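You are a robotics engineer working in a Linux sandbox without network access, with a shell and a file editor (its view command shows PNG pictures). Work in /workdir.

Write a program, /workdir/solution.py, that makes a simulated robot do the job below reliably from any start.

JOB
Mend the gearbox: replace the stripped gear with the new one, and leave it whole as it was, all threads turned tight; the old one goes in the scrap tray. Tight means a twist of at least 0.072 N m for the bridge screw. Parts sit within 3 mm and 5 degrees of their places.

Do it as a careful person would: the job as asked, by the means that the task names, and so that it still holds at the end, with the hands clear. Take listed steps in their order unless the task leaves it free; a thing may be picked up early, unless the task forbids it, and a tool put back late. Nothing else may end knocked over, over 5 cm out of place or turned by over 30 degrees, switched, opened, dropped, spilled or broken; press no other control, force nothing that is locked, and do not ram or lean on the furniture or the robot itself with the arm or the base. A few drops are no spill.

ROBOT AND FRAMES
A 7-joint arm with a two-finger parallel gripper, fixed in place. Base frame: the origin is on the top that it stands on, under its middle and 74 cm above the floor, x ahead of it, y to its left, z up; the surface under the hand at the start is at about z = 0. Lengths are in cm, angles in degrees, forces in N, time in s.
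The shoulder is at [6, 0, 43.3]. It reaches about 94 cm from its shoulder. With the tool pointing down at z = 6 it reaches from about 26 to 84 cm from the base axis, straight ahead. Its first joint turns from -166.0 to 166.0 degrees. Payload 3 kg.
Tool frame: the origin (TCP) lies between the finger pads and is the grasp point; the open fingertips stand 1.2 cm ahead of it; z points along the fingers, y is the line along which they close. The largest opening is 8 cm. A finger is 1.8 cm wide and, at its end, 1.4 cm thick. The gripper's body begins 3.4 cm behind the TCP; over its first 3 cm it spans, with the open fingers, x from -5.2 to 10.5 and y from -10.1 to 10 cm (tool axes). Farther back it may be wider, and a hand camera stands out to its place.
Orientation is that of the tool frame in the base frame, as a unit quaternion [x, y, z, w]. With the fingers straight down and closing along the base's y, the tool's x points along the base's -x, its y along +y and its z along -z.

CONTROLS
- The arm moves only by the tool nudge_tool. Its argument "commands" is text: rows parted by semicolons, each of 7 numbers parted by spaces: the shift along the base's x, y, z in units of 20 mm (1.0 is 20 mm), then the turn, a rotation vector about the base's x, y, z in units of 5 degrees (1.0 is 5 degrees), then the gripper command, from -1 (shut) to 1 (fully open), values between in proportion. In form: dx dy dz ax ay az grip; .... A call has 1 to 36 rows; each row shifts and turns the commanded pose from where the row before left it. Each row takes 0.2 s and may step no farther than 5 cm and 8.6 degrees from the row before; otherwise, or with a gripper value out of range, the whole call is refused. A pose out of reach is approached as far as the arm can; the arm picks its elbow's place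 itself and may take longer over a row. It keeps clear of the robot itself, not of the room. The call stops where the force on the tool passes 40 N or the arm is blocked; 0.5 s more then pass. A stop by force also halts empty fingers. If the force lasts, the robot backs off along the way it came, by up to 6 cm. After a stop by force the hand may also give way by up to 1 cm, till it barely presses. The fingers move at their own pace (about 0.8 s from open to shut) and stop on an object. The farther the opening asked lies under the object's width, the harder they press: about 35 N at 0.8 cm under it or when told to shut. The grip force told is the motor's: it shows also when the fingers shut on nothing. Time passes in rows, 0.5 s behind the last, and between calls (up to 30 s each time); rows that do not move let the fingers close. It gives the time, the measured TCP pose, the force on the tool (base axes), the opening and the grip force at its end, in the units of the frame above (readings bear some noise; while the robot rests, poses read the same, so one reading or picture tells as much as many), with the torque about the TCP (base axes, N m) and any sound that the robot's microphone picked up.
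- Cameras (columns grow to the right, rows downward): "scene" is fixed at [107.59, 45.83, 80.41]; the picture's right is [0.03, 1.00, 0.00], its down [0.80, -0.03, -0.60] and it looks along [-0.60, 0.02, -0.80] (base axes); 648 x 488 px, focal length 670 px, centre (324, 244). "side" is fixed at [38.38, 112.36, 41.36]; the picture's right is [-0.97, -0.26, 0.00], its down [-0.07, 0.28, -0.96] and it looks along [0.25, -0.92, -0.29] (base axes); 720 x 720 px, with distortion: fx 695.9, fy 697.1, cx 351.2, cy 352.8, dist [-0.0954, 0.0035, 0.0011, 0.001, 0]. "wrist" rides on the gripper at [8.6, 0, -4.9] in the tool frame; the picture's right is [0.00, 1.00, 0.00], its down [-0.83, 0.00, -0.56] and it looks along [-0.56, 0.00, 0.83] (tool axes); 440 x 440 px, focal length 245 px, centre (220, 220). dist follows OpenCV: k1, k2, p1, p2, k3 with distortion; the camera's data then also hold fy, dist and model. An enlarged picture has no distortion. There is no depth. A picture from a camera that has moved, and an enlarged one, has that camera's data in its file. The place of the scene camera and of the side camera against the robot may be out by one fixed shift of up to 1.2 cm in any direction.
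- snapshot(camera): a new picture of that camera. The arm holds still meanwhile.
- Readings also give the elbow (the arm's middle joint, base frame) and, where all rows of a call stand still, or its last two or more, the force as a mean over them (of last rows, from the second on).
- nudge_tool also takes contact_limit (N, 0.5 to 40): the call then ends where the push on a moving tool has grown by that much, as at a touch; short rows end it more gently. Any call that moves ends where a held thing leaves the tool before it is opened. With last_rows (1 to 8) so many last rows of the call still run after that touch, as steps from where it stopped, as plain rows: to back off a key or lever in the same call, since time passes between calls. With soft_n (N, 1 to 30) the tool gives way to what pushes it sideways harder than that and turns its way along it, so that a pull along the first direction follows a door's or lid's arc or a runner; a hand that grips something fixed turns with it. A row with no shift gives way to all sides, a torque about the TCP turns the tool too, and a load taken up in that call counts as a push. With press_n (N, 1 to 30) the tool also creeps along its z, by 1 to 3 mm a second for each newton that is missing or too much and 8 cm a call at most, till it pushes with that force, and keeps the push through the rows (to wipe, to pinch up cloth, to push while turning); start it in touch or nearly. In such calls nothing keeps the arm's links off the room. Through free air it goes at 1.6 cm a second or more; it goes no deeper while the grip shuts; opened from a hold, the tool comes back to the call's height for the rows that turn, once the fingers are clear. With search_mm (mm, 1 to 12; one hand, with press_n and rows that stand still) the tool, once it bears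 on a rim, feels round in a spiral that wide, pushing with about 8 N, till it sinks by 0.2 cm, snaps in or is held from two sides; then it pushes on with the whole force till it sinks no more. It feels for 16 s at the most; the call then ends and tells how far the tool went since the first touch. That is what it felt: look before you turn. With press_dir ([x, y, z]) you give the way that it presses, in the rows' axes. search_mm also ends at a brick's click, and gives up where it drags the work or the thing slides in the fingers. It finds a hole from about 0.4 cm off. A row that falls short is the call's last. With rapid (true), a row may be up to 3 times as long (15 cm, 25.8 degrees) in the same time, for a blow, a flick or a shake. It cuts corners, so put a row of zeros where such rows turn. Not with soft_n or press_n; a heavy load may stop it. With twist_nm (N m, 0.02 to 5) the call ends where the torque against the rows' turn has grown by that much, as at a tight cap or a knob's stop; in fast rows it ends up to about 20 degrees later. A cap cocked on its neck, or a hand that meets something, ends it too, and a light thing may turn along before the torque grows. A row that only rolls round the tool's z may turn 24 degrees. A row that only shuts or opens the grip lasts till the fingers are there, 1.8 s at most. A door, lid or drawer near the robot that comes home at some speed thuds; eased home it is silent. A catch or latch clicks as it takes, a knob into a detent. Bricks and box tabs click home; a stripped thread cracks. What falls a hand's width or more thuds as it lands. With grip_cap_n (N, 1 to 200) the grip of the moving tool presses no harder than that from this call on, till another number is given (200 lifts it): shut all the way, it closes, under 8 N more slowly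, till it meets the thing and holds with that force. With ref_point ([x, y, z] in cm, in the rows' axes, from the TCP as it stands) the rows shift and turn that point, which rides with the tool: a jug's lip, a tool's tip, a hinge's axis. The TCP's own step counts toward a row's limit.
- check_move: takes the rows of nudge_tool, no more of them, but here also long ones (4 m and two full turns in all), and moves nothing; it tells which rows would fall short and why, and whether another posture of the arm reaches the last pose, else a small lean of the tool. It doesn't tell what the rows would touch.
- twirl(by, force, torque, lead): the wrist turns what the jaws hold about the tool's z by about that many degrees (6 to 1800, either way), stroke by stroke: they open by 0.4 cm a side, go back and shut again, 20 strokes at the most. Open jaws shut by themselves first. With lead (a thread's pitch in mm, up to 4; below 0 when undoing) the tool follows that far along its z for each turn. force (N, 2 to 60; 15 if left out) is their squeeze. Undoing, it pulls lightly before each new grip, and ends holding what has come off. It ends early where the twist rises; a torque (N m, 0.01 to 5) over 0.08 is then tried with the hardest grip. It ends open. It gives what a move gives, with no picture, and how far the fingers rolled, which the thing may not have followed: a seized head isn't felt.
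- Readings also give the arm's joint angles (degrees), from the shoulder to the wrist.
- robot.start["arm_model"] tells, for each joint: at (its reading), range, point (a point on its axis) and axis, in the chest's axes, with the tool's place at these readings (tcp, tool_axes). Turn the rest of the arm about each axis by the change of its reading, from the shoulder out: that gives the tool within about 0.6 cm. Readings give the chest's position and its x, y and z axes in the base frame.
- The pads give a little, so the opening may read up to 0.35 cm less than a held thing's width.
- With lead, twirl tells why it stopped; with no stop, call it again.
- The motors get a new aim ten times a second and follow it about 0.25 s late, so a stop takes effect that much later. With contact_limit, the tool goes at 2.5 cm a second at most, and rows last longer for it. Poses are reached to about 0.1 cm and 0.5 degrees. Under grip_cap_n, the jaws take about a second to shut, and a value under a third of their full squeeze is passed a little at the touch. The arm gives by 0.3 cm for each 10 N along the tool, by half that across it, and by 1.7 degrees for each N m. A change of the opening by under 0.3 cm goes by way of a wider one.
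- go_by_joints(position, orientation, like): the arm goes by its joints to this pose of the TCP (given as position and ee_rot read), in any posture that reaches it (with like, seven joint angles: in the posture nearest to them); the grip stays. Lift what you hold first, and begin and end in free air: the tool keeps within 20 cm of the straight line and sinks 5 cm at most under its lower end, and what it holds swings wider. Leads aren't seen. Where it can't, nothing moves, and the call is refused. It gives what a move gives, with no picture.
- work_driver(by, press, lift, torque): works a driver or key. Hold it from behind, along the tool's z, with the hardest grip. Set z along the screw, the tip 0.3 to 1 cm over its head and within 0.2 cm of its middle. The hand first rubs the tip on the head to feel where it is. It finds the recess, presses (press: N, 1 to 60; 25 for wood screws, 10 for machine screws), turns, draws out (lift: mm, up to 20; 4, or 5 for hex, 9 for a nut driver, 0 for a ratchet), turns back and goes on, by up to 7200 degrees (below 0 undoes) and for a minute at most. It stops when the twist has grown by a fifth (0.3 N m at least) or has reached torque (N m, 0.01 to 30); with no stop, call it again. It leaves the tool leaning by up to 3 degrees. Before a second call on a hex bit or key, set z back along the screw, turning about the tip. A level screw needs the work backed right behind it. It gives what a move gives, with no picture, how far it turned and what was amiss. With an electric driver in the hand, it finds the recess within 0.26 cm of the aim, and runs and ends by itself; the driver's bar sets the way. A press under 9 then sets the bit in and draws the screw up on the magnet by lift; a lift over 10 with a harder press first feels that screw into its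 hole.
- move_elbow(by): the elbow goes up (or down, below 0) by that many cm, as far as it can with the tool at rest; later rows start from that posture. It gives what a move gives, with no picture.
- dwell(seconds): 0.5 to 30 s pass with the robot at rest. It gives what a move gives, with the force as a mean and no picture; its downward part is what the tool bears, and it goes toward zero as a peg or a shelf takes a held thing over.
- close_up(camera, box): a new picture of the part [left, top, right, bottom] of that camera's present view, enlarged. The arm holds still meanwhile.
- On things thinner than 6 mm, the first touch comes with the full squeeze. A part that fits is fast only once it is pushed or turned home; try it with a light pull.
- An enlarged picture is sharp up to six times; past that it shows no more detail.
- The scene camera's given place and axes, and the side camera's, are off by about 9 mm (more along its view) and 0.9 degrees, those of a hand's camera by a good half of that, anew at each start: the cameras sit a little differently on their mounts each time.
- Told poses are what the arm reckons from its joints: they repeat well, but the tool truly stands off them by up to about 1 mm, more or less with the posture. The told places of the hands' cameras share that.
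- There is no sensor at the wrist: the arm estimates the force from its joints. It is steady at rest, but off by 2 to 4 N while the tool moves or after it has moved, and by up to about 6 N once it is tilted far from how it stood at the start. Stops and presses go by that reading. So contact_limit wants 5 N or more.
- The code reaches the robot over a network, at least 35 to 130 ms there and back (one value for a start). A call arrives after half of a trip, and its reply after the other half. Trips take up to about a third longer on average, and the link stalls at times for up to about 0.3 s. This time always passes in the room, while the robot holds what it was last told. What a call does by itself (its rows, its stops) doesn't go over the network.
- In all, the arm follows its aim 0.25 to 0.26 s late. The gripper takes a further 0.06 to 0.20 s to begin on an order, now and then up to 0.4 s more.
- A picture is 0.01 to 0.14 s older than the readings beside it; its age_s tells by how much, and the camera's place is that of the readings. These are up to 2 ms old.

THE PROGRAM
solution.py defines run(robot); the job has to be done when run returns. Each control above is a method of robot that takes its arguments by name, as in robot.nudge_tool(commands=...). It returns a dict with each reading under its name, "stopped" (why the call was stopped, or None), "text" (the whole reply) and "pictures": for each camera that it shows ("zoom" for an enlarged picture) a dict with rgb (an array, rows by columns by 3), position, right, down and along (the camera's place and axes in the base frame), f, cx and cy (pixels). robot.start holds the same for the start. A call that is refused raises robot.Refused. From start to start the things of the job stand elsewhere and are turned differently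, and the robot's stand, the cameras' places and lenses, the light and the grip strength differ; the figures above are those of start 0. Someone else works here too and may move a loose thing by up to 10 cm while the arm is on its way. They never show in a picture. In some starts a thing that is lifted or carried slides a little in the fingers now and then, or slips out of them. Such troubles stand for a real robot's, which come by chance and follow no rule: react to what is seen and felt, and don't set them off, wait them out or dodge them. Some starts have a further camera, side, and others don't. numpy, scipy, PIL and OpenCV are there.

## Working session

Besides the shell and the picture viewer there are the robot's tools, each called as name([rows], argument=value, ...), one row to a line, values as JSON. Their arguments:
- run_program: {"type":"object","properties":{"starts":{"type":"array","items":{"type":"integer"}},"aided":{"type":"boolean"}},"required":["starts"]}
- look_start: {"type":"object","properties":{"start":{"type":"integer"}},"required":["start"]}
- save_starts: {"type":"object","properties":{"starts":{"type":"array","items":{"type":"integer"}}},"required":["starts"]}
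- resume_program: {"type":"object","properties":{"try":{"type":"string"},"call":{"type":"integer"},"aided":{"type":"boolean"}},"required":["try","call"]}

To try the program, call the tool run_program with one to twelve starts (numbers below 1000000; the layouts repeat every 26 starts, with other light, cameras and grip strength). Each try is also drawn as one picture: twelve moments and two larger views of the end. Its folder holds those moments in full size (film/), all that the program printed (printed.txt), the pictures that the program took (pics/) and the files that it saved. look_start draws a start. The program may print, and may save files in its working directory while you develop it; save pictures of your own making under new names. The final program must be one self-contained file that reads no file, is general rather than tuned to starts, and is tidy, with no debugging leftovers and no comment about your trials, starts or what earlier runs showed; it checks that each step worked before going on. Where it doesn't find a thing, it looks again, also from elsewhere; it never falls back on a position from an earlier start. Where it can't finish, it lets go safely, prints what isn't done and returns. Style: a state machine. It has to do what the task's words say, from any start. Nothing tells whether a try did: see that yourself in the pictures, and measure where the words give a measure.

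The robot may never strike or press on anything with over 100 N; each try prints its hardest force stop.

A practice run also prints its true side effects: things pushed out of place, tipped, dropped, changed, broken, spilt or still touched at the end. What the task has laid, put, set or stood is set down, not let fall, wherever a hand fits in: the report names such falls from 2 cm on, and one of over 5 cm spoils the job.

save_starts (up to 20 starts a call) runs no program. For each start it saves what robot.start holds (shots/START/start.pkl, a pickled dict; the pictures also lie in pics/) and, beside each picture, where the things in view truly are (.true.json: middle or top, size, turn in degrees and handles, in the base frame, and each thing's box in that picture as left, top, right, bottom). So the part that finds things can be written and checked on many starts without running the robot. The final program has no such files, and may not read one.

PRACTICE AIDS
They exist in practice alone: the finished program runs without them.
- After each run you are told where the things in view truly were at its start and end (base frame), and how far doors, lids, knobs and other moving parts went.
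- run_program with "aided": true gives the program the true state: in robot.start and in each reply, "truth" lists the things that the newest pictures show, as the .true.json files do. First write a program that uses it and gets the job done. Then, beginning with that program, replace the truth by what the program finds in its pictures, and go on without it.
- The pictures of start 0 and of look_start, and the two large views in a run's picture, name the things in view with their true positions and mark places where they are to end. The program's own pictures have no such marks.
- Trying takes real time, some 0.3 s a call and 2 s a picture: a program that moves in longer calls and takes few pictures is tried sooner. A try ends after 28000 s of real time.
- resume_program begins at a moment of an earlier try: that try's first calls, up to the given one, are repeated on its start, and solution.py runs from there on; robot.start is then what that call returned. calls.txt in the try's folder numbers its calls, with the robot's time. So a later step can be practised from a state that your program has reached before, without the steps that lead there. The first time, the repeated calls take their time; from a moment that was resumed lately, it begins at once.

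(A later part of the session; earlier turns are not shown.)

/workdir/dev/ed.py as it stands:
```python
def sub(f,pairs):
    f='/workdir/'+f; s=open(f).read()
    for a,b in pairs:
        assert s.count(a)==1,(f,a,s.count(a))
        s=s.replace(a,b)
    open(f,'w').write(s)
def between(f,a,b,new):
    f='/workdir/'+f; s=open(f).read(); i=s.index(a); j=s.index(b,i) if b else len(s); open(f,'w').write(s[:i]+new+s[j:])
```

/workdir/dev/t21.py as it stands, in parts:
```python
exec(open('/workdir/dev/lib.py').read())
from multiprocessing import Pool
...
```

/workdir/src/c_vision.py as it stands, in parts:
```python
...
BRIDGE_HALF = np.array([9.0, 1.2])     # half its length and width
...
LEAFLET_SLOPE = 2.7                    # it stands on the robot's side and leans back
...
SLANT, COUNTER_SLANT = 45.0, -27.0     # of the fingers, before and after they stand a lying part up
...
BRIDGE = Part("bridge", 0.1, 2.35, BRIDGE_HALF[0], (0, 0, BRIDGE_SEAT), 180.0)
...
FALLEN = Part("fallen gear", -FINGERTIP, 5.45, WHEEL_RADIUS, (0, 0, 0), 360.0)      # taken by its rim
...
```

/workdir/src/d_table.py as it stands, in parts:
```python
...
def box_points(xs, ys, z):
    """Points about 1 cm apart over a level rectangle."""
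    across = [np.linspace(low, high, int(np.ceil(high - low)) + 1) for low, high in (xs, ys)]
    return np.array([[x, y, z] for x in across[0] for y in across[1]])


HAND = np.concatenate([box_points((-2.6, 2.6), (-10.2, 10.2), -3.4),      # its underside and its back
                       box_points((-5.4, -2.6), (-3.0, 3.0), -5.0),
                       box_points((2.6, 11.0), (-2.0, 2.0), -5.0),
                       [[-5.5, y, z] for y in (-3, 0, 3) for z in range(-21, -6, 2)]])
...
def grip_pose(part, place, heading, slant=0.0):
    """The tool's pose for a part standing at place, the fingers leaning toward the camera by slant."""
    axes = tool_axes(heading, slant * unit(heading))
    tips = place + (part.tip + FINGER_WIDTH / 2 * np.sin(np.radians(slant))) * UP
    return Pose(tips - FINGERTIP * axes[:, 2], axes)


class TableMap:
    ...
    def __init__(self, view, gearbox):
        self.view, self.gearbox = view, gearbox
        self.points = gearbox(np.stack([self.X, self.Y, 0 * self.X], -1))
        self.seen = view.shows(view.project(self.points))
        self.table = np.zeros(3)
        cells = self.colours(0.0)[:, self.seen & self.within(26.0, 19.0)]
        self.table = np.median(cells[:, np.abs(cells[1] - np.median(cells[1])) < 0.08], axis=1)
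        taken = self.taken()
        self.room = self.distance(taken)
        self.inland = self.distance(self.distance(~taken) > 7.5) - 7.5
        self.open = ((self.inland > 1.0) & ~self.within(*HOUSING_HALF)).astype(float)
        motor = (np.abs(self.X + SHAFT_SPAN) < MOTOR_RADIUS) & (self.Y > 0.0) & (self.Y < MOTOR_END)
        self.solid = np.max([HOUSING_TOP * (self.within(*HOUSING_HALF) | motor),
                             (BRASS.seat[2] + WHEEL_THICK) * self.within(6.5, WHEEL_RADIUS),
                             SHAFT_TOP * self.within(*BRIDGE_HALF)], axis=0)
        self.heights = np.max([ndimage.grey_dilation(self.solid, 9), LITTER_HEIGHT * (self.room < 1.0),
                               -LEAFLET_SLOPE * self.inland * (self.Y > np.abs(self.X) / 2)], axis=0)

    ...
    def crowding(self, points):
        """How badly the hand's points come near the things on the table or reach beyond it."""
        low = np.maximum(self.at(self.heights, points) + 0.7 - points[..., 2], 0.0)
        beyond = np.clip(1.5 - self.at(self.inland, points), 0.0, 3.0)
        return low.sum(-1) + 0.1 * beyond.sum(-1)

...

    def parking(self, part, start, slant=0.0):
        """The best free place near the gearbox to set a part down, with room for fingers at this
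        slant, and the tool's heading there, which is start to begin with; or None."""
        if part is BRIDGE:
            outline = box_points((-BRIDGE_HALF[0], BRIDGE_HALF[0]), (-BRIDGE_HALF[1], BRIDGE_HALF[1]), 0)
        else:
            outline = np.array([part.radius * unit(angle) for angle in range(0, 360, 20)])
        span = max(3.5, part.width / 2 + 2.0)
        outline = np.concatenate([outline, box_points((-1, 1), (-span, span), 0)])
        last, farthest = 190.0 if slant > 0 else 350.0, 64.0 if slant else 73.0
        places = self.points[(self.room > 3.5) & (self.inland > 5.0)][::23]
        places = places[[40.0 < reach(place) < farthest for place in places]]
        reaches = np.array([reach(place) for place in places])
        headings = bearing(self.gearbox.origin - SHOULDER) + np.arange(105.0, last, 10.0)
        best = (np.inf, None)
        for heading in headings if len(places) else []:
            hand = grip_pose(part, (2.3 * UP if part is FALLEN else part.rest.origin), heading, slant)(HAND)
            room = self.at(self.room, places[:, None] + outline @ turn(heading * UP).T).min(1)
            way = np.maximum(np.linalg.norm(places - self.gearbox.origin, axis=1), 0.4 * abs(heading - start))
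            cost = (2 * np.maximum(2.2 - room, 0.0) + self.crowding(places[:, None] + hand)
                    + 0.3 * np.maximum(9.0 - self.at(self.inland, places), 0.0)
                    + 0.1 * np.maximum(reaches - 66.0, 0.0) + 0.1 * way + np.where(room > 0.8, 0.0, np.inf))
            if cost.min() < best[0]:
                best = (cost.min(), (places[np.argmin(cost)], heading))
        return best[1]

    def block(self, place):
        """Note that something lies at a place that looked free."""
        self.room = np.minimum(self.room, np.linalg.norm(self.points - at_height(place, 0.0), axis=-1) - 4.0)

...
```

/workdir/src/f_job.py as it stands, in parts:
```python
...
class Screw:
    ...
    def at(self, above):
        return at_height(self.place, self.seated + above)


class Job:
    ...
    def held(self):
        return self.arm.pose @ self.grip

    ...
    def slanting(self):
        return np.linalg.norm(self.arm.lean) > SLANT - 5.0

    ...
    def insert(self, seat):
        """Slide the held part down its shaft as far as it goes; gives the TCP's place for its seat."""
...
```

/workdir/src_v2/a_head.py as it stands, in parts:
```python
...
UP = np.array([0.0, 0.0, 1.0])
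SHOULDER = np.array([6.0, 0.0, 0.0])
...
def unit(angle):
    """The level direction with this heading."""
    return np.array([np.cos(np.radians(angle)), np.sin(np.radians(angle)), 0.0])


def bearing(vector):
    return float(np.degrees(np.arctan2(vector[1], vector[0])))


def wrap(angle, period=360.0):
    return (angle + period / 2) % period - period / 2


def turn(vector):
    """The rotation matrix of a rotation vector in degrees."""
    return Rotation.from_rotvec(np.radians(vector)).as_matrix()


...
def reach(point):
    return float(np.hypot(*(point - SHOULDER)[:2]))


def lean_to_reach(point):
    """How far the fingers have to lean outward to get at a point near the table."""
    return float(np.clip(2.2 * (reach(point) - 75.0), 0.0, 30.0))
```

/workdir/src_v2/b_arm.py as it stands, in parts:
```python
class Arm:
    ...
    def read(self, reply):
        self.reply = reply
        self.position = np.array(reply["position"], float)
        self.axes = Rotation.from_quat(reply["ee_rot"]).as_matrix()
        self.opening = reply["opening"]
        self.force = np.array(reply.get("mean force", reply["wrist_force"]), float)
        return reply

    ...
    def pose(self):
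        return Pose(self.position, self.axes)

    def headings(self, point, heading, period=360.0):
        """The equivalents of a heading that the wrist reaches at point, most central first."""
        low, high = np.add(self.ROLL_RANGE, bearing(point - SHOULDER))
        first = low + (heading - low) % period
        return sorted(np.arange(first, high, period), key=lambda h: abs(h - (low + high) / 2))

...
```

```bash
cd /workdir && head -c 29000 src/f_job.py
```

```text
# ---------------------------------------------------------------- the job

CARRY_HEIGHT = 9.3          # of a held part's underside: clear of the shafts
FREE_HEIGHT = 13.0          # of the TCP of the empty hand
HOVER = 2.0                 # the last stretch of a way down, which is gone slowly
CROSSING_HEIGHT = 34.0      # of the TCP: clear of the standing leaflet
SURVEY_PLACES = ((0, 0, 0), (-16, -6, 0), (16, -6, 0))      # in the gearbox's frame
HEAD_TOUCH = 9.63           # height of the TCP with the shut fingers on a seated screw's head
THREAD_DEPTH = 0.49         # how far a screw rises till its thread lets go
STROKE = (85.0, 365.0)      # headings between which a screw is turned, from the arm's bearing
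STROKE_LEAD = 0.08 * (STROKE[1] - STROKE[0]) / 360.0
TIGHT_PRESS = 33.0          # fingertips that slip on a head under this push twist it by 0.11 N m
ATTEMPTS = 6


class Trouble(Exception):
    """A step did not work."""


class Stuck(Trouble):
    """A part did not come free and has been put back."""


def must(worked, what):
    if not worked:
        raise Trouble(what)


class Screw:
    """A bridge screw: where it stands and the TCP's height at a touch on its seated head."""

    def __init__(self, place):
        self.place, self.seated = place, HEAD_TOUCH
        self.low, self.high = np.add(STROKE, bearing(place - SHOULDER))
        self.tight = True

    def at(self, above):
        return at_height(self.place, self.seated + above)


class Job:
    """The state machine: each state does one step, checks it and names the next state."""

    def __init__(self, robot):
        self.robot = robot
        self.arm = Arm(robot)
        self.eye = Eye(robot, self.arm)
        self.gearbox = self.map = None
        self.screws = []
        self.mounted = {BRIDGE, BRASS, OLD}
        self.part = self.grip = None        # what is held, and its pose in the tool's frame
        self.width = 0.0                    # of the grip on it
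        self.scrapped = False
        self.last_yaw = {}                  # how each part stood turned when it was last held
        self.pinion = 0.0                   # how far the new gear stands turned on its shaft

    def run(self):
        state, visits = self.find_gearbox, Counter()
        while state:
            visits[state] += 1
            if visits[state] > ATTEMPTS:
                state = self.give_up
            try:
                state = state()
            except Trouble as trouble:
                if self.part and not self.holding():
                    trouble = f"the {self.part.name} has slipped out"
                print(f"{state.__name__}: {trouble}")
                self.free_hand()

    # ------------------------------------------------------------ states

    def find_gearbox(self):
        scene = View(self.robot.snapshot(camera="scene")["pictures"]["scene"])
        places = [ends.mean(0) for ends in spot_bars(scene, BRIDGE_SEAT)]
        for place in places + [scene.on_plane(scene.centre, 0.0)]:
            view = self.overlook(place)
            for ends in spot_bars(view, BRIDGE_SEAT):
                if self.measure_gearbox(view, bridge_between(ends)):
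                    return self.loosen_screws
        raise Trouble("the gearbox is not in sight")

    def loosen_screws(self):
        if not self.screws:
            self.feel_screws()
        for screw in self.screws:
            self.unscrew(screw)
        return self.remove_bridge

    def remove_bridge(self):
        try:
            self.take_off(BRIDGE)
        except Stuck:
            print("remove_bridge: a screw still holds the bridge")
            return self.loosen_screws
        return self.remove_brass_gear

    def remove_brass_gear(self):
        self.take_off(BRASS)
        return self.scrap_old_gear

    def scrap_old_gear(self):
        if OLD in self.mounted or not self.check_scrap():
            tray = self.find_tray()
            self.fetch(OLD)
            self.lay_in_tray(tray)
            must(self.check_scrap(), "the stripped gear does not lie in the tray")
        return self.finish if NEW in self.mounted else self.fit_new_gear

    def fit_new_gear(self):
        self.fetch(NEW)
        offset = self.arm.heading - self.held().yaw

        def cost(turned):
            return abs(wrap(turned, PINION_PITCH)) + max(0.0, abs(wrap(turned + offset, 180.0)) - 35.0)

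        self.pinion = self.fit_gear(min(WHEEL_PITCH * np.arange(WHEEL_TEETH), key=cost))
        return self.fit_brass_gear

    def fit_brass_gear(self):
        self.fetch(BRASS)
        meshing = -self.pinion * PINION_TEETH / WHEEL_TEETH
        across = self.held().yaw - self.arm.heading
        self.fit_gear(across + wrap(meshing - across, WHEEL_PITCH))
        return self.fit_bridge

    def fit_bridge(self):
        self.fetch(BRIDGE)
        must(self.held().tilt < 5.0, "the bridge sits askew in the fingers")
        self.insert(self.seat(BRIDGE))
        self.release()
        gap = max(self.touch(screw.at(-HEAD_HEIGHT) + 0.26 * (self.gearbox.origin - screw.place),
                             self.along_bridge(screw.place)) for screw in self.screws)
        must(abs(gap) < 0.15, f"the bridge stays {gap:.1f} cm off the posts")
        self.mounted.add(BRIDGE)
        return self.tighten_screws

    def tighten_screws(self):
        loose = [screw for screw in self.screws if not screw.tight]
        for screw in loose:
            self.screw_in(screw)
        for screw in loose:
            self.tighten(screw)
        return self.finish

    def finish(self):
        if not self.check_scrap():
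            return self.scrap_old_gear
        must(locate_bridge([self.survey().view], [self.seat(BRIDGE)]), "the bridge is not seen in its place")
        print("The gearbox is mended.")
        return None

    def give_up(self):
        steps = {"scrapping the stripped gear": self.scrapped,
                 **{f"fitting the {part.name}": part in self.mounted for part in (NEW, BRASS, BRIDGE)},
                 "tightening the screws": all(screw.tight for screw in self.screws)}
        print("Not done:", ", ".join(step for step, done in steps.items() if not done) or "the last check")
        return None

    # ------------------------------------------------------------ moving

    def cruise(self):
        """The TCP's height for going across; a held part is carried no higher than it has to be."""
        if self.part is None:
            return FREE_HEIGHT
        held = self.held()
        return CARRY_HEIGHT + self.arm.position[2] - held.origin[2] + self.part.radius * abs(held.axes[2, 0])

    def way_up(self):
        """The rows that lead straight up to that height."""
        arm = self.arm
        return arm.plan(at_height(arm.aim, self.cruise()), step=2.0) if arm.aim[2] < self.cruise() - 0.2 else []

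    def travel(self, point, heading, lean=(0, 0, 0), width=None):
        """Go to a point above the work: up, across and down."""
        arm = self.arm
        if arm.aim[2] > CROSSING_HEIGHT - 1.0:
            must(arm.swing(at_height(point, 26.0), heading, lean), "the way is blocked")
        over = at_height(point, max(point[2], self.cruise()))
        rows = self.way_up() + arm.plan(over, heading, lean, width, step=3.2, hold=1)
        if point[2] < over[2] - 0.05:
            rows += arm.plan(point, step=2.0)
        must(arm.send(rows) and arm.settle(), "the way is blocked")

    def lower(self, point, press=0.0):
        """Sink slowly to a point and press on by so many cm; gives how far above it the hand stays."""
        self.arm.move(point - press * UP, step=0.3, hold=2, contact_limit=14)
        return self.arm.position[2] - point[2]

    def touch(self, point, heading):
        """How far above a point the TCP stays when the shut fingers come down on what is there."""
        self.travel(point + 1.3 * UP, heading, width=0.0)
        above = self.lower(point, 0.3)
        self.arm.move(point + max(1.0, above + 0.5) * UP, step=0.7)
        return above

    def along_bridge(self, point):
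        return self.arm.headings(point, self.gearbox.yaw, 180.0)[0]

    # ------------------------------------------------------------ looking

    def overlook(self, point):
        """A view straight down on all that lies round a point."""
        arm, outward = self.arm, bearing(point - SHOULDER)
        place = at_height(point - 10.4 * unit(outward), 36.0)
        if np.linalg.norm(arm.aim - place) > 0.5:
            rows = self.way_up() + arm.plan(at_height(arm.aim, max(arm.aim[2], CROSSING_HEIGHT)), width=8.0)
            must(arm.send(rows) and arm.swing(place, outward + 360, 34 * unit(outward)), "the way is blocked")
        return self.eye.look()

    def survey(self, place=SURVEY_PLACES[0]):
        self.map = TableMap(self.overlook(self.gearbox(place)), self.gearbox)
        return self.map

    def inspect(self, point, radius=None):
        """A view from close above of what lies at a point, enlarged if a radius is given."""
        outward = bearing(point - SHOULDER)
        far = reach(point) > 68.0
        heading = outward + (360 if far else 180)
        self.travel(at_height(point - 5.5 * unit(heading), 14.0), heading,
                    (20 if far else 0) * unit(heading), 8.0)
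        return self.eye.look(point, radius)

    def measure_gearbox(self, overview, rough):
        """Look at the bridge from all sides, which also shows how the camera sits on the hand."""
        outward = bearing(rough.origin - SHOULDER)
        first = outward + 360 + np.clip(wrap(rough.yaw + 90 - outward, 180.0), -15, 15)
        views = [overview]
        for quarter, (back, z) in enumerate([(3.0, 17.0), (0.0, 18.0)] * 2):
            heading = first - 90 * quarter
            self.travel(at_height(rough.origin - back * unit(heading), z), heading)
            views.append(self.eye.look(rough.origin, 10.5))
        result = calibrate(views, rough)
        if result is None:
            return False
        self.eye.mount, bridge = result
        overview.correct(self.eye.mount)
        rims = np.array([[[end * SHAFT_SPAN, side * 1.9, -1.3] for side in (-1, 1)] for end in (1, -1)])
        yellow = sample(overview.tints()[1], overview.project(bridge(rims))).mean(1)
        self.gearbox = Pose.level(at_height(bridge.origin, 0.0), bridge.yaw + 180 * np.argmax(yellow))
        return abs(yellow[0] - yellow[1]) > 0.2

    def sightings(self, part, table):
        """The poses, or None, that a close look gives where a survey shows something like a part."""
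        if part is BRIDGE:
            for ends in table.spot_bridges():
                view = self.inspect(ends.mean(0))
                yield (locate_bridge([view], [bridge_between(ends)], least=0.8)
                       or locate_fallen_bridge([table.view, view], ends))
        elif part is SCREW:
            for rough in [rough for rough in table.spot_screws()
                          if locate_screw(self.eye.look(rough, 2.5), rough)]:
                yield locate_screw(self.inspect(rough, 2.5), rough)
        else:
            for far in [Wheel(self.eye.look(rough, 5.0), rough) for rough in table.spot_gears(part)]:
                if max(far.clear) > 0.24:
                    yield locate_gear(far, Wheel(self.inspect(far.rough, 5.0), far.rough), part)

    def find(self, part):
        """A loose part's pose, looked for from one place after another; None if it is not seen."""
        for place in SURVEY_PLACES:
            for pose in filter(None, self.sightings(part, self.survey(place))):
                return pose
        return None

    def see_bridge_in_hand(self):
        """Correct the grip by how the camera sees the held bridge, which may have slid or tipped."""
        ends = self.held()(BRIDGE_ENDS)
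        seen = locate_bridge([self.eye.look()], [bridge_between(ends)], (0.5, 0.2, 0.5, 0.2, 10.0, 1.0))
        if seen and np.abs(seen.local(ends).mean(0) - BRIDGE_THICK / 2 * UP).max() + 0.1 * seen.tilt > 0.3:
            self.grip = self.arm.pose.inverse() @ seen

    def find_tray(self):
        for place in SURVEY_PLACES:
            tray = spot_tray(self.survey(place).view, self.gearbox.origin)
            if tray is not None:
                return tray
        raise Trouble("the scrap tray is not in sight")

    def check_scrap(self):
        tray = self.find_tray()
        self.scrapped = any(np.linalg.norm(gear - tray) < 3.6 for gear in self.map.spot_gears(OLD))
        return self.scrapped

    # ------------------------------------------------------------ picking and placing

    def seat(self, part, turned=0.0):
        return self.gearbox.moved(part.seat, turned * UP)

    def held(self):
        return self.arm.pose @ self.grip

    def holding(self):
        return self.part is not None and abs(self.arm.opening - self.width) < 0.35

    def slanting(self):
        return np.linalg.norm(self.arm.lean) > SLANT - 5.0

    def approach(self, part, pose):
        """Where, at which heading and at which slant the hand gets at a part with most room."""
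        outward, lean = bearing(pose.origin - SHOULDER), lean_to_reach(pose.origin)
        if part in (BRIDGE, SCREW) or (part is BRASS and not lean):
            headings = self.arm.headings(pose.origin, pose.yaw, 90.0 if part is BRASS else 180.0)
        else:
            headings = outward + np.arange(315.0 if lean else 90.0, 376.0, 5.0)
        angles = [(heading, min(35.0, lean / max(0.01, np.cos(np.radians(heading - outward)))))
                  for heading in headings]
        if pose.tilt > 70.0 and reach(pose.origin) < 67.0:
            angles += [(heading, SLANT) for heading in self.arm.headings(pose.origin, pose.facing)
                       if heading - outward < 270.0]
        if part is FALLEN:
            middle = pose(WHEEL_THICK / 2 * UP)
            ways = [(at_height(middle, max(middle[2], 1.35)) + FINGERTIP * np.sin(np.radians(slant)) * unit(heading),
                     heading, slant) for heading, slant in angles]
        else:
            ways = [(pose([x, 0.0, 0.0]), *way) for way in angles
                    for x in (np.arange(-6.0, 7.0) if part is BRIDGE else [0.0])]

        def cost(way):
            place, heading, slant = way
            tool = grip_pose(part, place, heading, slant)
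            off_middle = np.linalg.norm(place - pose.origin) if part is BRIDGE else 0.0
            askew = abs(tool.axes[:, 1] @ pose.axes[:, 2])
            return (self.map.crowding(tool(HAND)) + self.map.overlap(tool(finger_ends(part.width + 1.6)))
                    + (3.0 + 0.5 * off_middle) * (off_middle > 0.1) + 20.0 * askew
                    + (-3.0 if slant == SLANT else 0.1 * slant) + 0.001 * abs(heading - self.arm.heading))

        return min(ways, key=cost)

    def lay_flat(self, part):
        """A loose part's pose on the table, where it is first laid if it has fallen otherwise, with
        its x as near as can be to how it was last held; None if it is not seen."""
        for _ in range(5):
            pose = self.find(part)
            if pose is None:
                return None
            if pose.origin[2] < 0.45 and abs(pose.tilt - part.rest.tilt) < 3.0:
                turned = self.last_yaw.get(part, pose.yaw) - pose.yaw
                return pose.moved(spin=(turned - wrap(turned, part.symmetry)) * UP)
            if part in (BRIDGE, SCREW) and pose.tilt > part.rest.tilt + 55.0:
                self.topple(part, pose)
            else:
                taken = part if part is BRIDGE else FALLEN
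                self.pick(taken, pose, *self.approach(taken, pose))
                self.put_aside()
        raise Trouble(f"the {part.name} does not come to lie on the table")

    def fetch(self, part):
        """Take a part from wherever it lies, or else from its place in the gearbox."""
        pose = None if part in self.mounted else self.lay_flat(part)
        if pose:
            self.pick(part, pose, *self.approach(part, pose))
        else:
            must(part is not SCREW and (part is not OLD or NEW not in self.mounted),
                 f"the {part.name} is not in sight")
            pose = self.seat(part)
            self.pick(part, pose, pose.origin, self.along_bridge(pose.origin))

    def topple(self, part, pose):
        """Push over a bridge that stands on its edge, or a screw that stands on its head."""
        top = pose.origin + (FINGERTIP + 0.35) * UP
        toward = max(pose.yaw + np.arange(90.0, 450.0, 180.0 if part is BRIDGE else 45.0),
                     key=lambda way: self.map.at(self.map.room, top + np.outer((-2.5, 2.5), unit(way))).min())
        start = top - 2.0 * unit(toward)
        self.travel(start + HOVER * UP, self.arm.headings(top, toward, 180.0)[0], width=0.0)
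        must(self.lower(start) < 0.4, f"the fingers do not get beside the {part.name}")
        self.arm.move(top + 0.4 * unit(toward), step=0.3, contact_limit=10)

    def pick(self, part, pose, place, heading, slant=0.0):
        """Take a part that stands at a pose, or a little higher, by a place on it and lift it free."""
        tool = grip_pose(part, place, heading, slant)
        self.travel(tool.origin + 1.5 * HOVER * UP, heading, slant * unit(heading), part.width + 1.6)
        short = self.lower(tool.origin)
        must(short < 1.6, f"the fingers do not get round the {part.name}")
        raised = (short + 0.1 if short > 0.15 else 0.0) * UP
        self.grasp(part, Pose(pose.origin + raised, pose.axes), tool.origin + raised)
        clear = max(0.6, SHAFT_TOP + 0.7 - pose.origin[2]) if pose.origin[2] > 1.0 else 0.6
        free = self.arm.move(self.arm.position + clear * UP, step=0.4, contact_limit=14)
        must(self.holding(), "the hand is empty")
        if free and part is BRIDGE:
            self.see_bridge_in_hand()
            free = part not in self.mounted or self.held().tilt < 4.0
        if not free:
            self.lower(tool.origin + raised)
            self.release()
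            raise Stuck(f"the {part.name} does not come free")
        self.mounted.discard(part)

    def grasp(self, part, pose, point):
        """Shut the fingers, with the TCP at a point, on a part that stands at a pose."""
        arm = self.arm
        arm.send(arm.plan(point, hold=1) + arm.plan(width=0.0, hold=4))
        if abs(arm.opening - part.width) > (1.1 if part is FALLEN else 0.25):
            arm.move(width=part.width + 1.6, hold=3)
            raise Trouble(f"the fingers have missed the {part.name}")
        self.part, self.grip, self.width = part, arm.pose.inverse() @ pose, arm.opening
        self.grip.origin[1] = 0.0

    def bring(self, pose, above):
        """Carry the held part to above a pose; gives the TCP's place for the pose itself."""
        tool = pose @ self.grip.inverse()
        heading, lean = attitude(tool.axes)
        headings = self.arm.headings(tool.origin, heading)
        must(headings, f"the wrist cannot turn the {self.part.name} so")
        self.travel(tool.origin + above * UP, headings[0], lean)
        must(self.holding(), "the hand is empty")
        return tool.origin

    def release(self, gap=1.2):
        """Take the push off the held part and open the fingers by a gap."""
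        arm = self.arm
        self.last_yaw[self.part] = self.held().yaw
        rows = arm.plan(at_height(arm.aim, max(arm.aim[2], arm.position[2])), hold=1)
        arm.send(rows + arm.plan(width=self.part.width + gap, hold=3))
        self.part = self.grip = None

    def set_down(self, pose):
        """Lower the held part, which may have slid down a little in the fingers, till it rests at a
        pose, and let go; False if something is in the way."""
        rests = self.lower(self.bring(pose, HOVER), 0.15) < 1.0
        if rests:
            self.release()
        return rests

    def on_its_rim(self, place, heading, slant):
        """The pose in which the held gear touches down at a place with the fingers so slanted."""
        axes = tool_axes(heading, slant * unit(heading)) @ self.grip.axes
        return Pose(place + np.max(np.dot(GEAR_SHAPE, [np.hypot(*axes[:2, 2]), -axes[2, 2]])) * UP, axes)

    def put_aside(self):
        """Set the held part down on a free spot of the table.  A lying part is laid so that slanting
        fingers can take it; a gear that they have taken is tipped toward its face."""
        arm, part = self.arm, self.part
        slant = SLANT if self.held().tilt > 70.0 else 0.0
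        if part is FALLEN and self.slanting():
            slant = COUNTER_SLANT
        for _ in range(3):
            spot = self.map.parking(part, arm.heading, slant)
            if spot is None:
                break
            place, heading = spot
            if slant == SLANT:
                heading += wrap(arm.heading - self.held().facing)
            if part is FALLEN:
                pose = self.on_its_rim(place, heading, min(slant, 0.0))
            else:
                pose = Pose.level(place, heading + self.held().yaw - arm.heading) @ part.rest
            if self.set_down(pose):
                return
            self.map.block(place)
        raise Trouble(f"there is no room for the {part.name}")

    def free_hand(self):
        """After a trouble: set down what is still held and draw the hand back."""
        arm = self.arm
        try:
            if self.holding():
                self.put_aside()
        except Trouble:
            self.lower(at_height(arm.aim, FINGERTIP))
        if self.part:
            self.release()
        arm.send(arm.plan(width=max(arm.width, arm.opening + 0.8), hold=2) + self.way_up())

    def take_off(self, part):
        """Lift a part out of the gearbox, or from where it has fallen, and lay it flat on the table."""
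        if part in self.mounted or not self.lay_flat(part):
            self.survey()
            self.fetch(part)
            self.put_aside()
            must(self.lay_flat(part), f"the {part.name} is not seen on the table")

    def lay_in_tray(self, tray):
        """Set the stripped gear down in the tray, once a look from above shows the tray to be there."""
        for z in (14.0, 14.0, 20.0, 20.0, 26.0):
            place = tray - (1.3 if lean_to_reach(tray) else 0.0) * unit(bearing(tray - SHOULDER))
            _, heading, slant = self.approach(OLD, Pose.level(place, 0.0))
            pose = self.on_its_rim(place, heading, slant)
            self.bring(pose, z - (pose @ self.grip.inverse()).origin[2])
            seen = spot_tray(self.eye.look(), tray)
            if seen is not None and np.linalg.norm(seen - tray) < 1.5 and self.set_down(pose):
                return
            tray = tray if seen is None else seen
        raise Trouble("the stripped gear does not come down in the tray")

    def insert(self, seat):
        """Slide the held part down its shaft as far as it goes; gives the TCP's place for its seat."""
        arm, part = self.arm, self.part
        caught = max(0.25, SHAFT_TOP - 1.2 - seat.origin[2])
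        point = self.bring(seat, CARRY_HEIGHT - seat.origin[2])
        if self.lower(point, 0.2) > caught:
            arm.move(hold=2, press_n=10, search_mm=6)
            arm.adopt()
            point = at_height(arm.position, point[2])
            must(self.lower(point, 0.2) < caught, f"the {part.name} does not go onto its shaft")
        must(self.holding(), "the hand is empty")
        return point

    def fit_gear(self, turned):
        """Put the held gear on its shaft, turned so or by half a turn more, and push it home with
        the fingertips.  While it rides on the next gear's teeth it is turned by parts of a tooth.
        Gives how it stands turned in the end."""
        arm, part = self.arm, self.part
        middle = bearing(self.seat(part).origin - SHOULDER) + np.mean(Arm.ROLL_RANGE)
        heading = arm.heading - self.held().yaw + self.seat(part, turned).yaw
        turned += 180.0 * (abs(wrap(heading - middle)) > 90.0)
        point = self.insert(self.seat(part, turned))
        heading = arm.heading
        for teeth in (0.33, -0.33, 0.5, 0.17, -0.17, 0.0):
            self.release(0.7)
            short = self.lower(point, 0.45)
            standing = self.seat(part, turned + arm.heading - heading).moved((short + 0.15) * UP)
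            if short < 0.2:
                self.mounted.add(part)
                return standing.yaw - self.gearbox.yaw
            self.grasp(part, standing, point + (short + 0.15) * UP)
            arm.send(arm.plan(arm.aim + 0.4 * UP, step=0.2) + arm.plan(heading=heading + teeth * WHEEL_PITCH))
            self.lower(point, 0.2)
        raise Trouble(f"the {part.name} does not mesh")

    # ------------------------------------------------------------ the screws

    def feel_head(self, screw):
        """How far a screw's head stands above its seat."""
        return self.touch(screw.at(0.0), self.along_bridge(screw.place))

    def pinch(self, screw, heading, proud):
        """Open the fingers, turn the wrist to a heading and shut them on a screw's head."""
        arm = self.arm
        point = screw.at(0.6 * np.clip(proud, 0.0, THREAD_DEPTH) - 0.29)
        rows = arm.plan(width=1.8, hold=1) + arm.plan(point + 0.25 * UP, lean=(0, 0, 0), step=0.6)
        rows += arm.plan(heading=heading, spin=22.0, hold=1) + arm.plan(point, hold=1)
        if not arm.send(rows + arm.plan(width=0.0, hold=3)):
            arm.move(hold=3)
        must(0.6 < arm.opening < 1.0, "the fingers have missed a screw")

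    def let_go_of_screw(self):
        self.arm.send(self.arm.plan(width=1.8, hold=2) + self.arm.plan(self.arm.aim + 1.0 * UP, step=0.6))

    def feel_screws(self):
        """Find the screws by touch; what they are off by corrects all later pictures."""
        screws = [Screw(self.gearbox([end * SCREW_SPAN, 0, 0])) for end in (-1, 1)]
        for screw in screws:
            screw.seated += self.feel_head(screw)
            must(abs(screw.seated - HEAD_TOUCH) < 0.25, "a screw's head is not where it should be")
            for heading in (screw.low + 90, screw.low):
                self.pinch(screw, heading, 0.0)
                across = self.arm.axes[:, 1]
                screw.place = screw.place + at_height(across, 0) * ((self.arm.position - screw.place) @ across)
            self.let_go_of_screw()
        shift = (screws[0].place + screws[1].place) / 2 - self.gearbox.origin
        self.eye.shift = self.eye.shift + shift
        self.gearbox = Pose(self.gearbox.origin + shift, self.gearbox.axes)
        self.screws = screws

    def unscrew(self, screw):
        """Turn a screw out of its thread, stroke by stroke, and leave it standing in the bridge."""
        arm = self.arm
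        screw.tight = False
        proud = self.feel_head(screw)
        for _ in range(12):
            self.pinch(screw, screw.low, proud)
            arm.move(heading=screw.high, spin=22.0)
            proud += STROKE_LEAD
            if proud > THREAD_DEPTH:
                start = arm.position
                arm.move(start + 0.35 * UP, step=0.12, hold=2)
                free = arm.position[2] - start[2] > 0.2 and arm.opening > 0.6
                arm.move(start + 0.1 * UP, step=0.12)
                if free:
                    return self.let_go_of_screw()
        raise Trouble("a screw does not come out of its thread")

    def put_back(self, screw):
        """Take a screw that has fallen out and stand it in its hole.  Only slanting fingers can stand
        it up, so it may first have to be laid where they have room."""
        arm = self.arm
        for _ in range(3):
            self.fetch(SCREW)
            if self.slanting():
                break
            self.put_aside()
        must(self.part, "there is no room to stand a screw up")
        inward = bearing(self.gearbox.origin - screw.place)
        middle = bearing(screw.place - SHOULDER) + 180.0
        upright = Pose.level(at_height(screw.place, SCREW.seat[2]), middle - 80 * np.sign(wrap(inward - middle)))
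        point = self.bring(upright, HOVER)
        arm.move(point + 0.8 * unit(inward) + 0.8 * UP, step=0.5)
        on_bridge = self.lower(point + 0.8 * unit(inward))
        for step in range(20):
            spot = point + 0.08 * np.sqrt(step) * unit(137.5 * step)
            arm.send(arm.plan(at_height(arm.aim, point[2] + on_bridge + 0.3))
                     + arm.plan(spot + (on_bridge + 0.3) * UP, hold=1))
            must(self.holding(), "the hand is empty")
            if self.lower(spot + on_bridge * UP, 0.4) < -0.17:
                self.release(0.8)
                return
        raise Trouble("a screw does not find its hole")

    def screw_in(self, screw):
        """Turn a screw in, stroke by stroke, till its head is felt to sit on the bridge."""
        arm = self.arm
        for _ in range(5):
            proud = self.feel_head(screw)
            if proud < -0.2:
                self.put_back(screw)
                continue
            if proud < 0.04:
               
```

```bash
cd /workdir && tail -c +28700 src/f_job.py; cat dev/spy.py dev/multi.py dev/x2.py dev/ed.py dev/show.sh dev/summ.py
```

```text
crew in, stroke by stroke, till its head is felt to sit on the bridge."""
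        arm = self.arm
        for _ in range(5):
            proud = self.feel_head(screw)
            if proud < -0.2:
                self.put_back(screw)
                continue
            if proud < 0.04:
                return
            for _ in range(int(min(proud, THREAD_DEPTH) / STROKE_LEAD) + 2):
                self.pinch(screw, screw.high, proud)
                push = arm.plan(arm.aim - 0.1 * UP) if proud > THREAD_DEPTH / 2 else []
                arm.send(push + arm.plan(heading=screw.low, spin=22.0))
                proud = min(proud, THREAD_DEPTH) - STROKE_LEAD
            self.let_go_of_screw()
        raise Trouble("a screw does not go in")

    def press_head(self, screw, heading):
        """Push the shut fingertips squarely on a screw's head; False if they do not bear on it."""
        arm = self.arm
        arm.move(screw.at(0.3), lean=(0, 0, 0))
        arm.move(heading=heading, spin=20.0)
        arm.settle()
        arm.move(hold=3)
        unloaded, step = arm.force, -0.8 * UP
        for _ in range(7):
            if not arm.move(arm.aim + step, step=0.2, hold=3):
                return False
            force = arm.force - unloaded
            if force[2] > TIGHT_PRESS - 1.5 and np.hypot(*force[:2]) < 3.0:
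                break
            step = at_height(0.02 * force, -0.03 * (TIGHT_PRESS + 2.0 - force[2]))
        return force[2] > TIGHT_PRESS - 4.0 and abs(arm.position[2] - screw.seated) < 0.1

    def tighten(self, screw):
        """Twist with the fingertips pressed on the head, which does not depend on the grip's strength."""
        arm = self.arm
        self.travel(screw.at(1.0), screw.low + 175, width=0.0)
        twists = 0
        for _ in range(6):
            if self.press_head(screw, screw.low + 175):
                twists += arm.move(heading=arm.heading - 70, spin=5.0) and arm.position[2] > screw.seated - 0.1
            arm.move(at_height(arm.aim, screw.seated + 0.4), step=0.8)
            screw.tight = twists == 3
            if screw.tight:
                return
        raise Trouble("the fingertips do not hold on a screw's head")


def run(robot):
    Job(robot).run()


# ======== development only ========
import pickle, sys, traceback
class Spy:
    def __init__(s, r):
        s._r=r; s.start=r.start; s.Refused=r.Refused; s.f=open('log.txt','w',buffering=1); s.n=0; s.job=None; s.T={}; s.t=0; s.pics={}; s.carries={}; s.rng=np.random.default_rng(int(abs(r.start['pictures']['wrist']['rgb'].astype(int).sum())))
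    def __getattr__(s,name):
        fn=getattr(s._r,name)
        def call(**kw):
            s.n+=1
            who='/'.join(f.name for f in traceback.extract_stack()[-8:-1] if f.name not in('run','send','move','call','wrapped','<genexpr>','<module>','_run_code','run_path','_run_module_as_main','_run_module_code'))
            drop=False
            if name=='nudge_tool' and s.job.part and who.endswith('bring/travel'):
                k=s.job.part.name.split()[0]; s.carries[k]=s.carries.get(k,0)+1
                if s.state in INJECT:
                    rows=[[float(x) for x in r.split()] for r in kw['commands'].split(';')]; fr=INJECT.pop(s.state)
                    i=int((s.rng.uniform(*fr) if type(fr) is tuple else fr)*len(rows)); out=rows[:i]
                    for r_ in (rows[i:]+[[0]*7]*2)[:2]: out.append(r_[:6]+[min(1,s.job.part.width/4-1+0.5)])
                    out+=[[0]*6+[-1]]*3; kw['commands']='; '.join(' '.join(map(str,r_)) for r_ in out); drop=True; print('INJECT',k,i,'of',len(rows),'call',s.n)
            try:
                r=fn(**kw)
                if drop: r['stopped']='injected: left the tool'
            except s.Refused as e:
                s.f.write(f'{s.n} {who} REFUSED {e}\n'); print('REFUSED',who,e); raise
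            o=f"{s.n} {who} "
            if 'position' in r:
                s.t=r['time']; P=Pose(r['position'],Rotation.from_quat(r['ee_rot']).as_matrix())
                G=s.job.gearbox if s.job and s.job.gearbox else Pose.level((0,0,0),0)
                o+=f"t{s.t:.0f} p{np.round(G.local(r['position']),2).tolist()} h{attitude(P.axes)[0]:.0f} e{r['elbow'][2]:.0f} j{r['joint angles'][0]-bearing(P.origin-SHOULDER):.0f},{r['joint angles'][1]:.0f} o{r['opening']} F{np.round(r.get('mean force',r['wrist_force'])).astype(int).tolist()}"
                if r['stopped']: o+=' STOP '+r['stopped'][:70]
                if 'out of reach' in r['text']: o+=' REACH'
                if 'search_mm' in kw: o+=' TEXT '+r['text'].split('chest')[-1].replace('\n',' ')[60:400]
                if r.get('sound'): o+=' SOUND '+str(r['sound'])
                seen={}
                for t in r.get('truth',[]):
                    if 'centre' not in t or 'yaw' not in t or 'tilt' not in t: continue
                    k=t['name']
                    if k=='bridge screw': k='screw%d'%(G.local(t['centre'])[0]>0)
                    if k in seen: k+='b'
                    seen[k]=1
                    now=(t['centre'],t['yaw'],t['tilt'])
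                    if s.T.get(k,now)!=now:
                        o+=f" |{k.split()[0]} {np.round(G.local(t['centre']),1).tolist()} y{t['yaw']:.0f} t{t['tilt']}"
                        if s.job.part and s.job.part.name.split()[0]==k.split()[0]: o+=f" in{np.round(P.local(t['centre']),2).tolist()}"
                    s.T[k]=now
            else:
                o+=name; s.pics[s.n]=dict(pic=list(r['pictures'].values())[0],who=who,truth=r.get('truth'),tool=(s.job.arm.position,s.job.arm.axes),mount=s.job.eye.mount,shift=s.job.eye.shift,part=s.job.part and s.job.part.name,grip=s.job.grip and (s.job.grip.origin,s.job.grip.axes),gearbox=s.job.gearbox and (s.job.gearbox.origin,s.job.gearbox.axes))
            s.f.write(o+'\n')
            return r
        return call
def _state(job):
    g=job.gearbox
    return dict(g=g and (g.origin.tolist(),g.axes.tolist()),mount=job.eye.mount.tolist(),shift=job.eye.shift.tolist(),screws=[(s.place.tolist(),s.seated) for s in job.screws],
       mounted=[p.name for p in job.mounted],flags=[(0,bool(s.tight)) for s in job.screws],by={p.name:float(y) for p,y in job.last_yaw.items()},pinion=float(job.pinion))
def run(robot):
    if RESUME:
        st=dict(robot.dwell(seconds=0.5)); st['pictures']=robot.snapshot(camera='wrist')['pictures']; robot.start=st
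    spy=Spy(robot); job=Job(spy); spy.job=job
    def hook(name):
        fn=getattr(Job,name)
        def wrapped(self):
            spy.state=name; spy.f.write(f'== {name} call {spy.n} t {spy.t} STATE {_state(job)}\n'); return fn(self)
        wrapped.__name__=name; setattr(Job,name,wrapped)
    for name in STATES: hook(name)
    spy.job=job
    for name in ('bring','release'):
        def mk(fn,name):
            def w(self,*a,**k):
                if name=='release': self.eye.look(self.arm.position+2*self.arm.axes[:,2],4.0)
                r=fn(self,*a,**k)
                if name=='bring': self.eye.look(self.arm.position+2*self.arm.axes[:,2],4.0)
                return r
            w.__name__='_'; return w
        if INHAND: setattr(Job,name,mk(getattr(Job,name),name))
    if RESUME:
        R=RESUME; job.gearbox=Pose(*R['g']); job.eye.mount=np.array(R['mount']); job.eye.shift=np.array(R['shift'])
        job.mounted={p for p in (BRIDGE,BRASS,OLD,NEW) if p.name in R['mounted']}; job.last_yaw={p:R['by'][p.name] for p in (BRIDGE,BRASS,OLD,NEW) if type(R['by']) is dict and p.name in R['by']}; job.pinion=R['pinion']
        for (p,z),(fr,ti) in zip(R['screws'],R['flags']):
            s=Screw(np.array(p)); s.seated=z; s.tight=ti; job.screws.append(s)
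        first=getattr(Job,R['state']); Job.find_gearbox=lambda self: getattr(self,R['state'])
    try: job.run()
    finally:
        print('t',spy.t,'calls',spy.n); pickle.dump(spy.pics,open('pics.pkl','wb'))
STATES='find_gearbox loosen_screws remove_bridge remove_brass_gear scrap_old_gear fit_new_gear fit_brass_gear fit_bridge tighten_screws finish'.split()
INHAND=False
INJECT={}
RESUME=None
# multi.py STOP_AFTER RUN:STATE:nth ... : dev program that resumes each of these (keyed by the start in the cwd's name)
import sys,os,re
os.system('/workdir/build.sh dev'); T={}
for a in sys.argv[2:]:
    run,state,nth=a.split(':'); l=[l for l in open(f'/workdir/runs/{run}/log.txt') if l.startswith(f'== {state} ')][int(nth)]
    d=eval(re.sub(r'np\.float64\((.*?)\)',r'\1',l.split('STATE ')[1].strip())); d['state']=state; T[run.split('start')[1]]=d; print(run,'call',l.split()[3])
o=f"import os\nRESUME={T}[os.getcwd().split('start')[-1].split('_')[0]]\n"
if sys.argv[1]=='1': o+="for _n in STATES:\n    if _n!=RESUME['state']: setattr(Job,_n,lambda self: None)\n"
open('/workdir/solution.py','a').write(o)
_run=run
def run(robot):
    if int(robot.start['pictures']['wrist']['rgb'].astype(int).sum())%2: INJECT.update(remove_brass_gear=(0.05,0.5),fit_new_gear=(0.5,0.9))
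    else: INJECT.update(scrap_old_gear=(0.05,0.4),fit_brass_gear=(0.5,0.9))
    _run(robot)
def sub(f,pairs):
    f='/workdir/'+f; s=open(f).read()
    for a,b in pairs:
        assert s.count(a)==1,(f,a,s.count(a))
        s=s.replace(a,b)
    open(f,'w').write(s)
def between(f,a,b,new):
    f='/workdir/'+f; s=open(f).read(); i=s.index(a); j=s.index(b,i) if b else len(s); open(f,'w').write(s[:i]+new+s[j:])
#!/bin/sh
# show.sh run from to
awk -v a=$2 -v b=$3 '($1=="==" && $4>=a && $4<=b) || ($1+0>=a && $1+0<=b && $1!="==")' /workdir/runs/$1/log.txt | sed -E 's/STATE.*//; s#^([0-9]+) [a-z_/]*/([a-z_]+/[a-z_]+) #\1 \2 #; s/STOP stopped in row/STOP/; s/, /,/g' | cut -c1-${4:-190}
import sys,re,glob,numpy as np
for pat in sys.argv[1:]:
  for f in sorted(glob.glob(f'/workdir/runs/{pat}*/log.txt'),key=lambda f:(f.split('/')[-2][:3],int(f.split('/')[-2].split('start')[1]))):
    out=[];last={};inh={};emin=99
    for l in open(f):
        if l.startswith('=='): continue
        n=l.split()[0]; who=l.split()[1].split('/')
        e=re.search(r' e(\d+)',l)
        if e: emin=min(emin,int(e.group(1)))
        if 'STOP' in l: out.append(f"{n}:{who[-1]} STOP{'40' if '40 N' in l else ''}{'-left' if 'left the tool' in l else ''}{'-blocked' if 'blocked' in l else ''}")
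        if 'REACH' in l: out.append(f'{n}:REACH')
        if 'SOUND' in l: out.append(f"{n}:{l.split('SOUND')[1].split('|')[0].strip()[:30]}")
        for m in re.finditer(r'\|(\w+) (\[.*?\]) y(-?\d+) t(\d+)(?: in(\[.*?\]))?',l):
            k=m.group(1);p=np.array(eval(m.group(2)));t=int(m.group(4))
            if m.group(5):
                q=np.array(eval(m.group(5)))
                if k in inh and (np.linalg.norm(q-inh[k][0])>0.22 or abs(t-inh[k][1])>3): out.append(f'{n}:{who[-2]}/{who[-1]} {k} slid{np.round(q-inh[k][0],1).tolist()} t{t} z{p[2]}'); inh[k]=(q,t)
                inh.setdefault(k,(q,t))
            else:
                inh.pop(k,None)
                if not k.startswith('screw') and (k not in last or np.linalg.norm(p-last[k])>0.4 or t>4) and p[2]<4 or k in('leaflet','cross','scrap'): out.append(f'{n}:{k} MOVED{p.tolist()} t{t}')
                elif k.startswith('screw') and t>25: out.append(f'{n}:{k} t{t} z{p[2]}')
            last[k]=p
    print(f.split('/')[-2],'elbow',emin,'; '.join(out).replace(', ',','))
```

```bash
cd /workdir && cp -r src src_v3 && cat > /tmp/e1.py <<'EOF'
import sys; sys.path.insert(0,'/workdir/dev')
from ed import *
sub('src/a_head.py' if 'def lean_to_reach' in open('/workdir/src/a_head.py').read() else 'src/b_arm.py',[
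('''def lean_to_reach(point):''','''def can_reach(points, heading, slant=0.0):
    """Whether the arm gets at points near the table with the tool so turned, the fingers leaning
    toward the camera by slant."""
    x, y, _ = np.moveaxis(points - SHOULDER, -1, 0)
    roll = heading - np.degrees(np.arctan2(y, x))
    wrist = np.hypot(x, y) - 0.35 * slant * np.cos(np.radians(roll))
    return (np.abs(wrap(roll - 226.0)) < 140.0) & (np.abs(wrist - 57.0) < 16.0) & (np.hypot(x, y) < 75.0)


def lean_to_reach(point):''')])
between('src/d_table.py','    def parking(','    def block(','''    def parking(self, part, start, slant=0.0, twist=0.0):
        """The best free place near the gearbox to set a part down, with room for fingers at this
        slant, and their heading there; or None.  The hand that brings the part heads toward start
        and will stand turned from that heading by twist."""
        if part is BRIDGE:
            outline = box_points((-BRIDGE_HALF[0], BRIDGE_HALF[0]), (-BRIDGE_HALF[1], BRIDGE_HALF[1]), 0)
        else:
            outline = np.array([part.radius * unit(angle) for angle in range(0, 360, 20)])
        span = max(3.5, part.width / 2 + 2.0)
        outline = np.concatenate([outline, box_points((-1, 1), (-span, span), 0)])
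        free = self.points[(self.room > 3.5) & (self.inland > 5.0)][::23]
        best = (np.inf, None)
        for heading in bearing(self.gearbox.origin - SHOULDER) + np.arange(105.0, 350.0, 10.0):
            places = free[can_reach(free, heading, slant) & can_reach(free, heading + twist)]
            hand = grip_pose(part, (2.3 * UP if part is FALLEN else part.rest.origin), heading, slant)(HAND)
            room = self.at(self.room, places[:, None] + outline @ turn(heading * UP).T).min(1)
            way = np.maximum(np.linalg.norm(places - self.gearbox.origin, axis=1), 0.4 * abs(heading - start))
            cost = (2 * np.maximum(2.2 - room, 0.0) + self.crowding(places[:, None] + hand)
                    + 0.3 * np.maximum(9.0 - self.at(self.inland, places), 0.0)
                    + 0.1 * np.maximum(np.linalg.norm(places - SHOULDER, axis=1) - 66.0, 0.0)
                    + 0.1 * way + np.where(room > 0.8, 0.0, np.inf))
            if cost.min(initial=np.inf) < best[0]:
                best = (cost.min(), (places[np.argmin(cost)], heading))
        return best[1]

''')
sub('src/d_table.py',[('''-LEAFLET_SLOPE * self.inland * (self.Y > np.abs(self.X) / 2)], axis=0)''','''LEAFLET_SLOPE * (0.5 - self.inland) * (self.Y > -8.0)], axis=0)''')])
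sub('src/f_job.py',[
('''        if pose.tilt > 70.0 and reach(pose.origin) < 67.0:
            angles += [(heading, SLANT) for heading in self.arm.headings(pose.origin, pose.facing)
                       if heading - outward < 270.0]
''','''        if pose.tilt > 70.0 and can_reach(pose.origin, pose.facing, SLANT):
            angles.append((self.arm.headings(pose.origin, pose.facing)[0], SLANT))
'''),
('''        slant = SLANT if self.held().tilt > 70.0 else 0.0
        if part is FALLEN and self.slanting():
            slant = COUNTER_SLANT
        for _ in range(3):
            spot = self.map.parking(part, arm.heading, slant)
            if spot is None:
                break
            place, heading = spot
            if slant == SLANT:
                heading += wrap(arm.heading - self.held().facing)
''','''        slant = twist = 0.0
        if part is FALLEN and self.slanting():
            slant = COUNTER_SLANT
        elif self.held().tilt > 70.0:
            slant, twist = SLANT, arm.heading - self.held().facing
        for _ in range(3):
            spot = self.map.parking(part, arm.heading, slant, twist)
            if spot is None:
                break
            place, heading = spot[0], spot[1] + twist
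'''),
])
EOF
python3 /tmp/e1.py && ./build.sh && cat dev/lib.py dev/m1.py && ls runs | tail -20
```

```text
1379 solution.py
import pickle,sys,glob,numpy as np,cv2
exec(''.join(open(f).read() for f in sorted(glob.glob('/workdir/src/[a-z]_*.py'))))
def V(r): return View(r['pic'],r['mount'],r['shift'])
def pics(run): return pickle.load(open(f'/workdir/runs/{run}/pics.pkl','rb'))
def sheet(tiles,path='/tmp/a.png',n=4):
    tiles=list(tiles)
    while len(tiles)%n: tiles.append(tiles[0]*0)
    cv2.imwrite(path,np.vstack([np.hstack(tiles[i:i+n]) for i in range(0,len(tiles),n)])[...,::-1])
import pickle,sys,numpy as np,cv2
# m1.py out.png RUN:callfilter ...  first picture after the injection whose who ends with the filter
tiles=[]
for a in sys.argv[2:]:
    run,flt,nth=(a.split(':')+['0'])[:3]
    P=pickle.load(open(f'/workdir/runs/{run}/pics.pkl','rb'))
    ks=[int(flt)] if flt.isdigit() else [k for k in P if P[k]['who'].endswith(flt)]
    k=ks[int(nth)]; im=np.asarray(P[k]['pic']['rgb']).copy(); im=cv2.resize(im,(440,440))
    cv2.putText(im,f'{run} {k}',(4,16),0,0.5,(255,0,0),1); tiles.append(im)
while len(tiles)%4: tiles.append(tiles[0]*0)
cv2.imwrite(sys.argv[1],np.vstack([np.hstack(tiles[i:i+4]) for i in range(0,len(tiles),4)])[...,::-1])
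045_start136
045_start137
045_start138
045_start139
045_start140
045_start141
046_start200
046_start201
046_start202
046_start203
046_start204
046_start205
046_start206
046_start207
046_start208
046_start209
046_start210
046_start211
047_start209
048_start3
```

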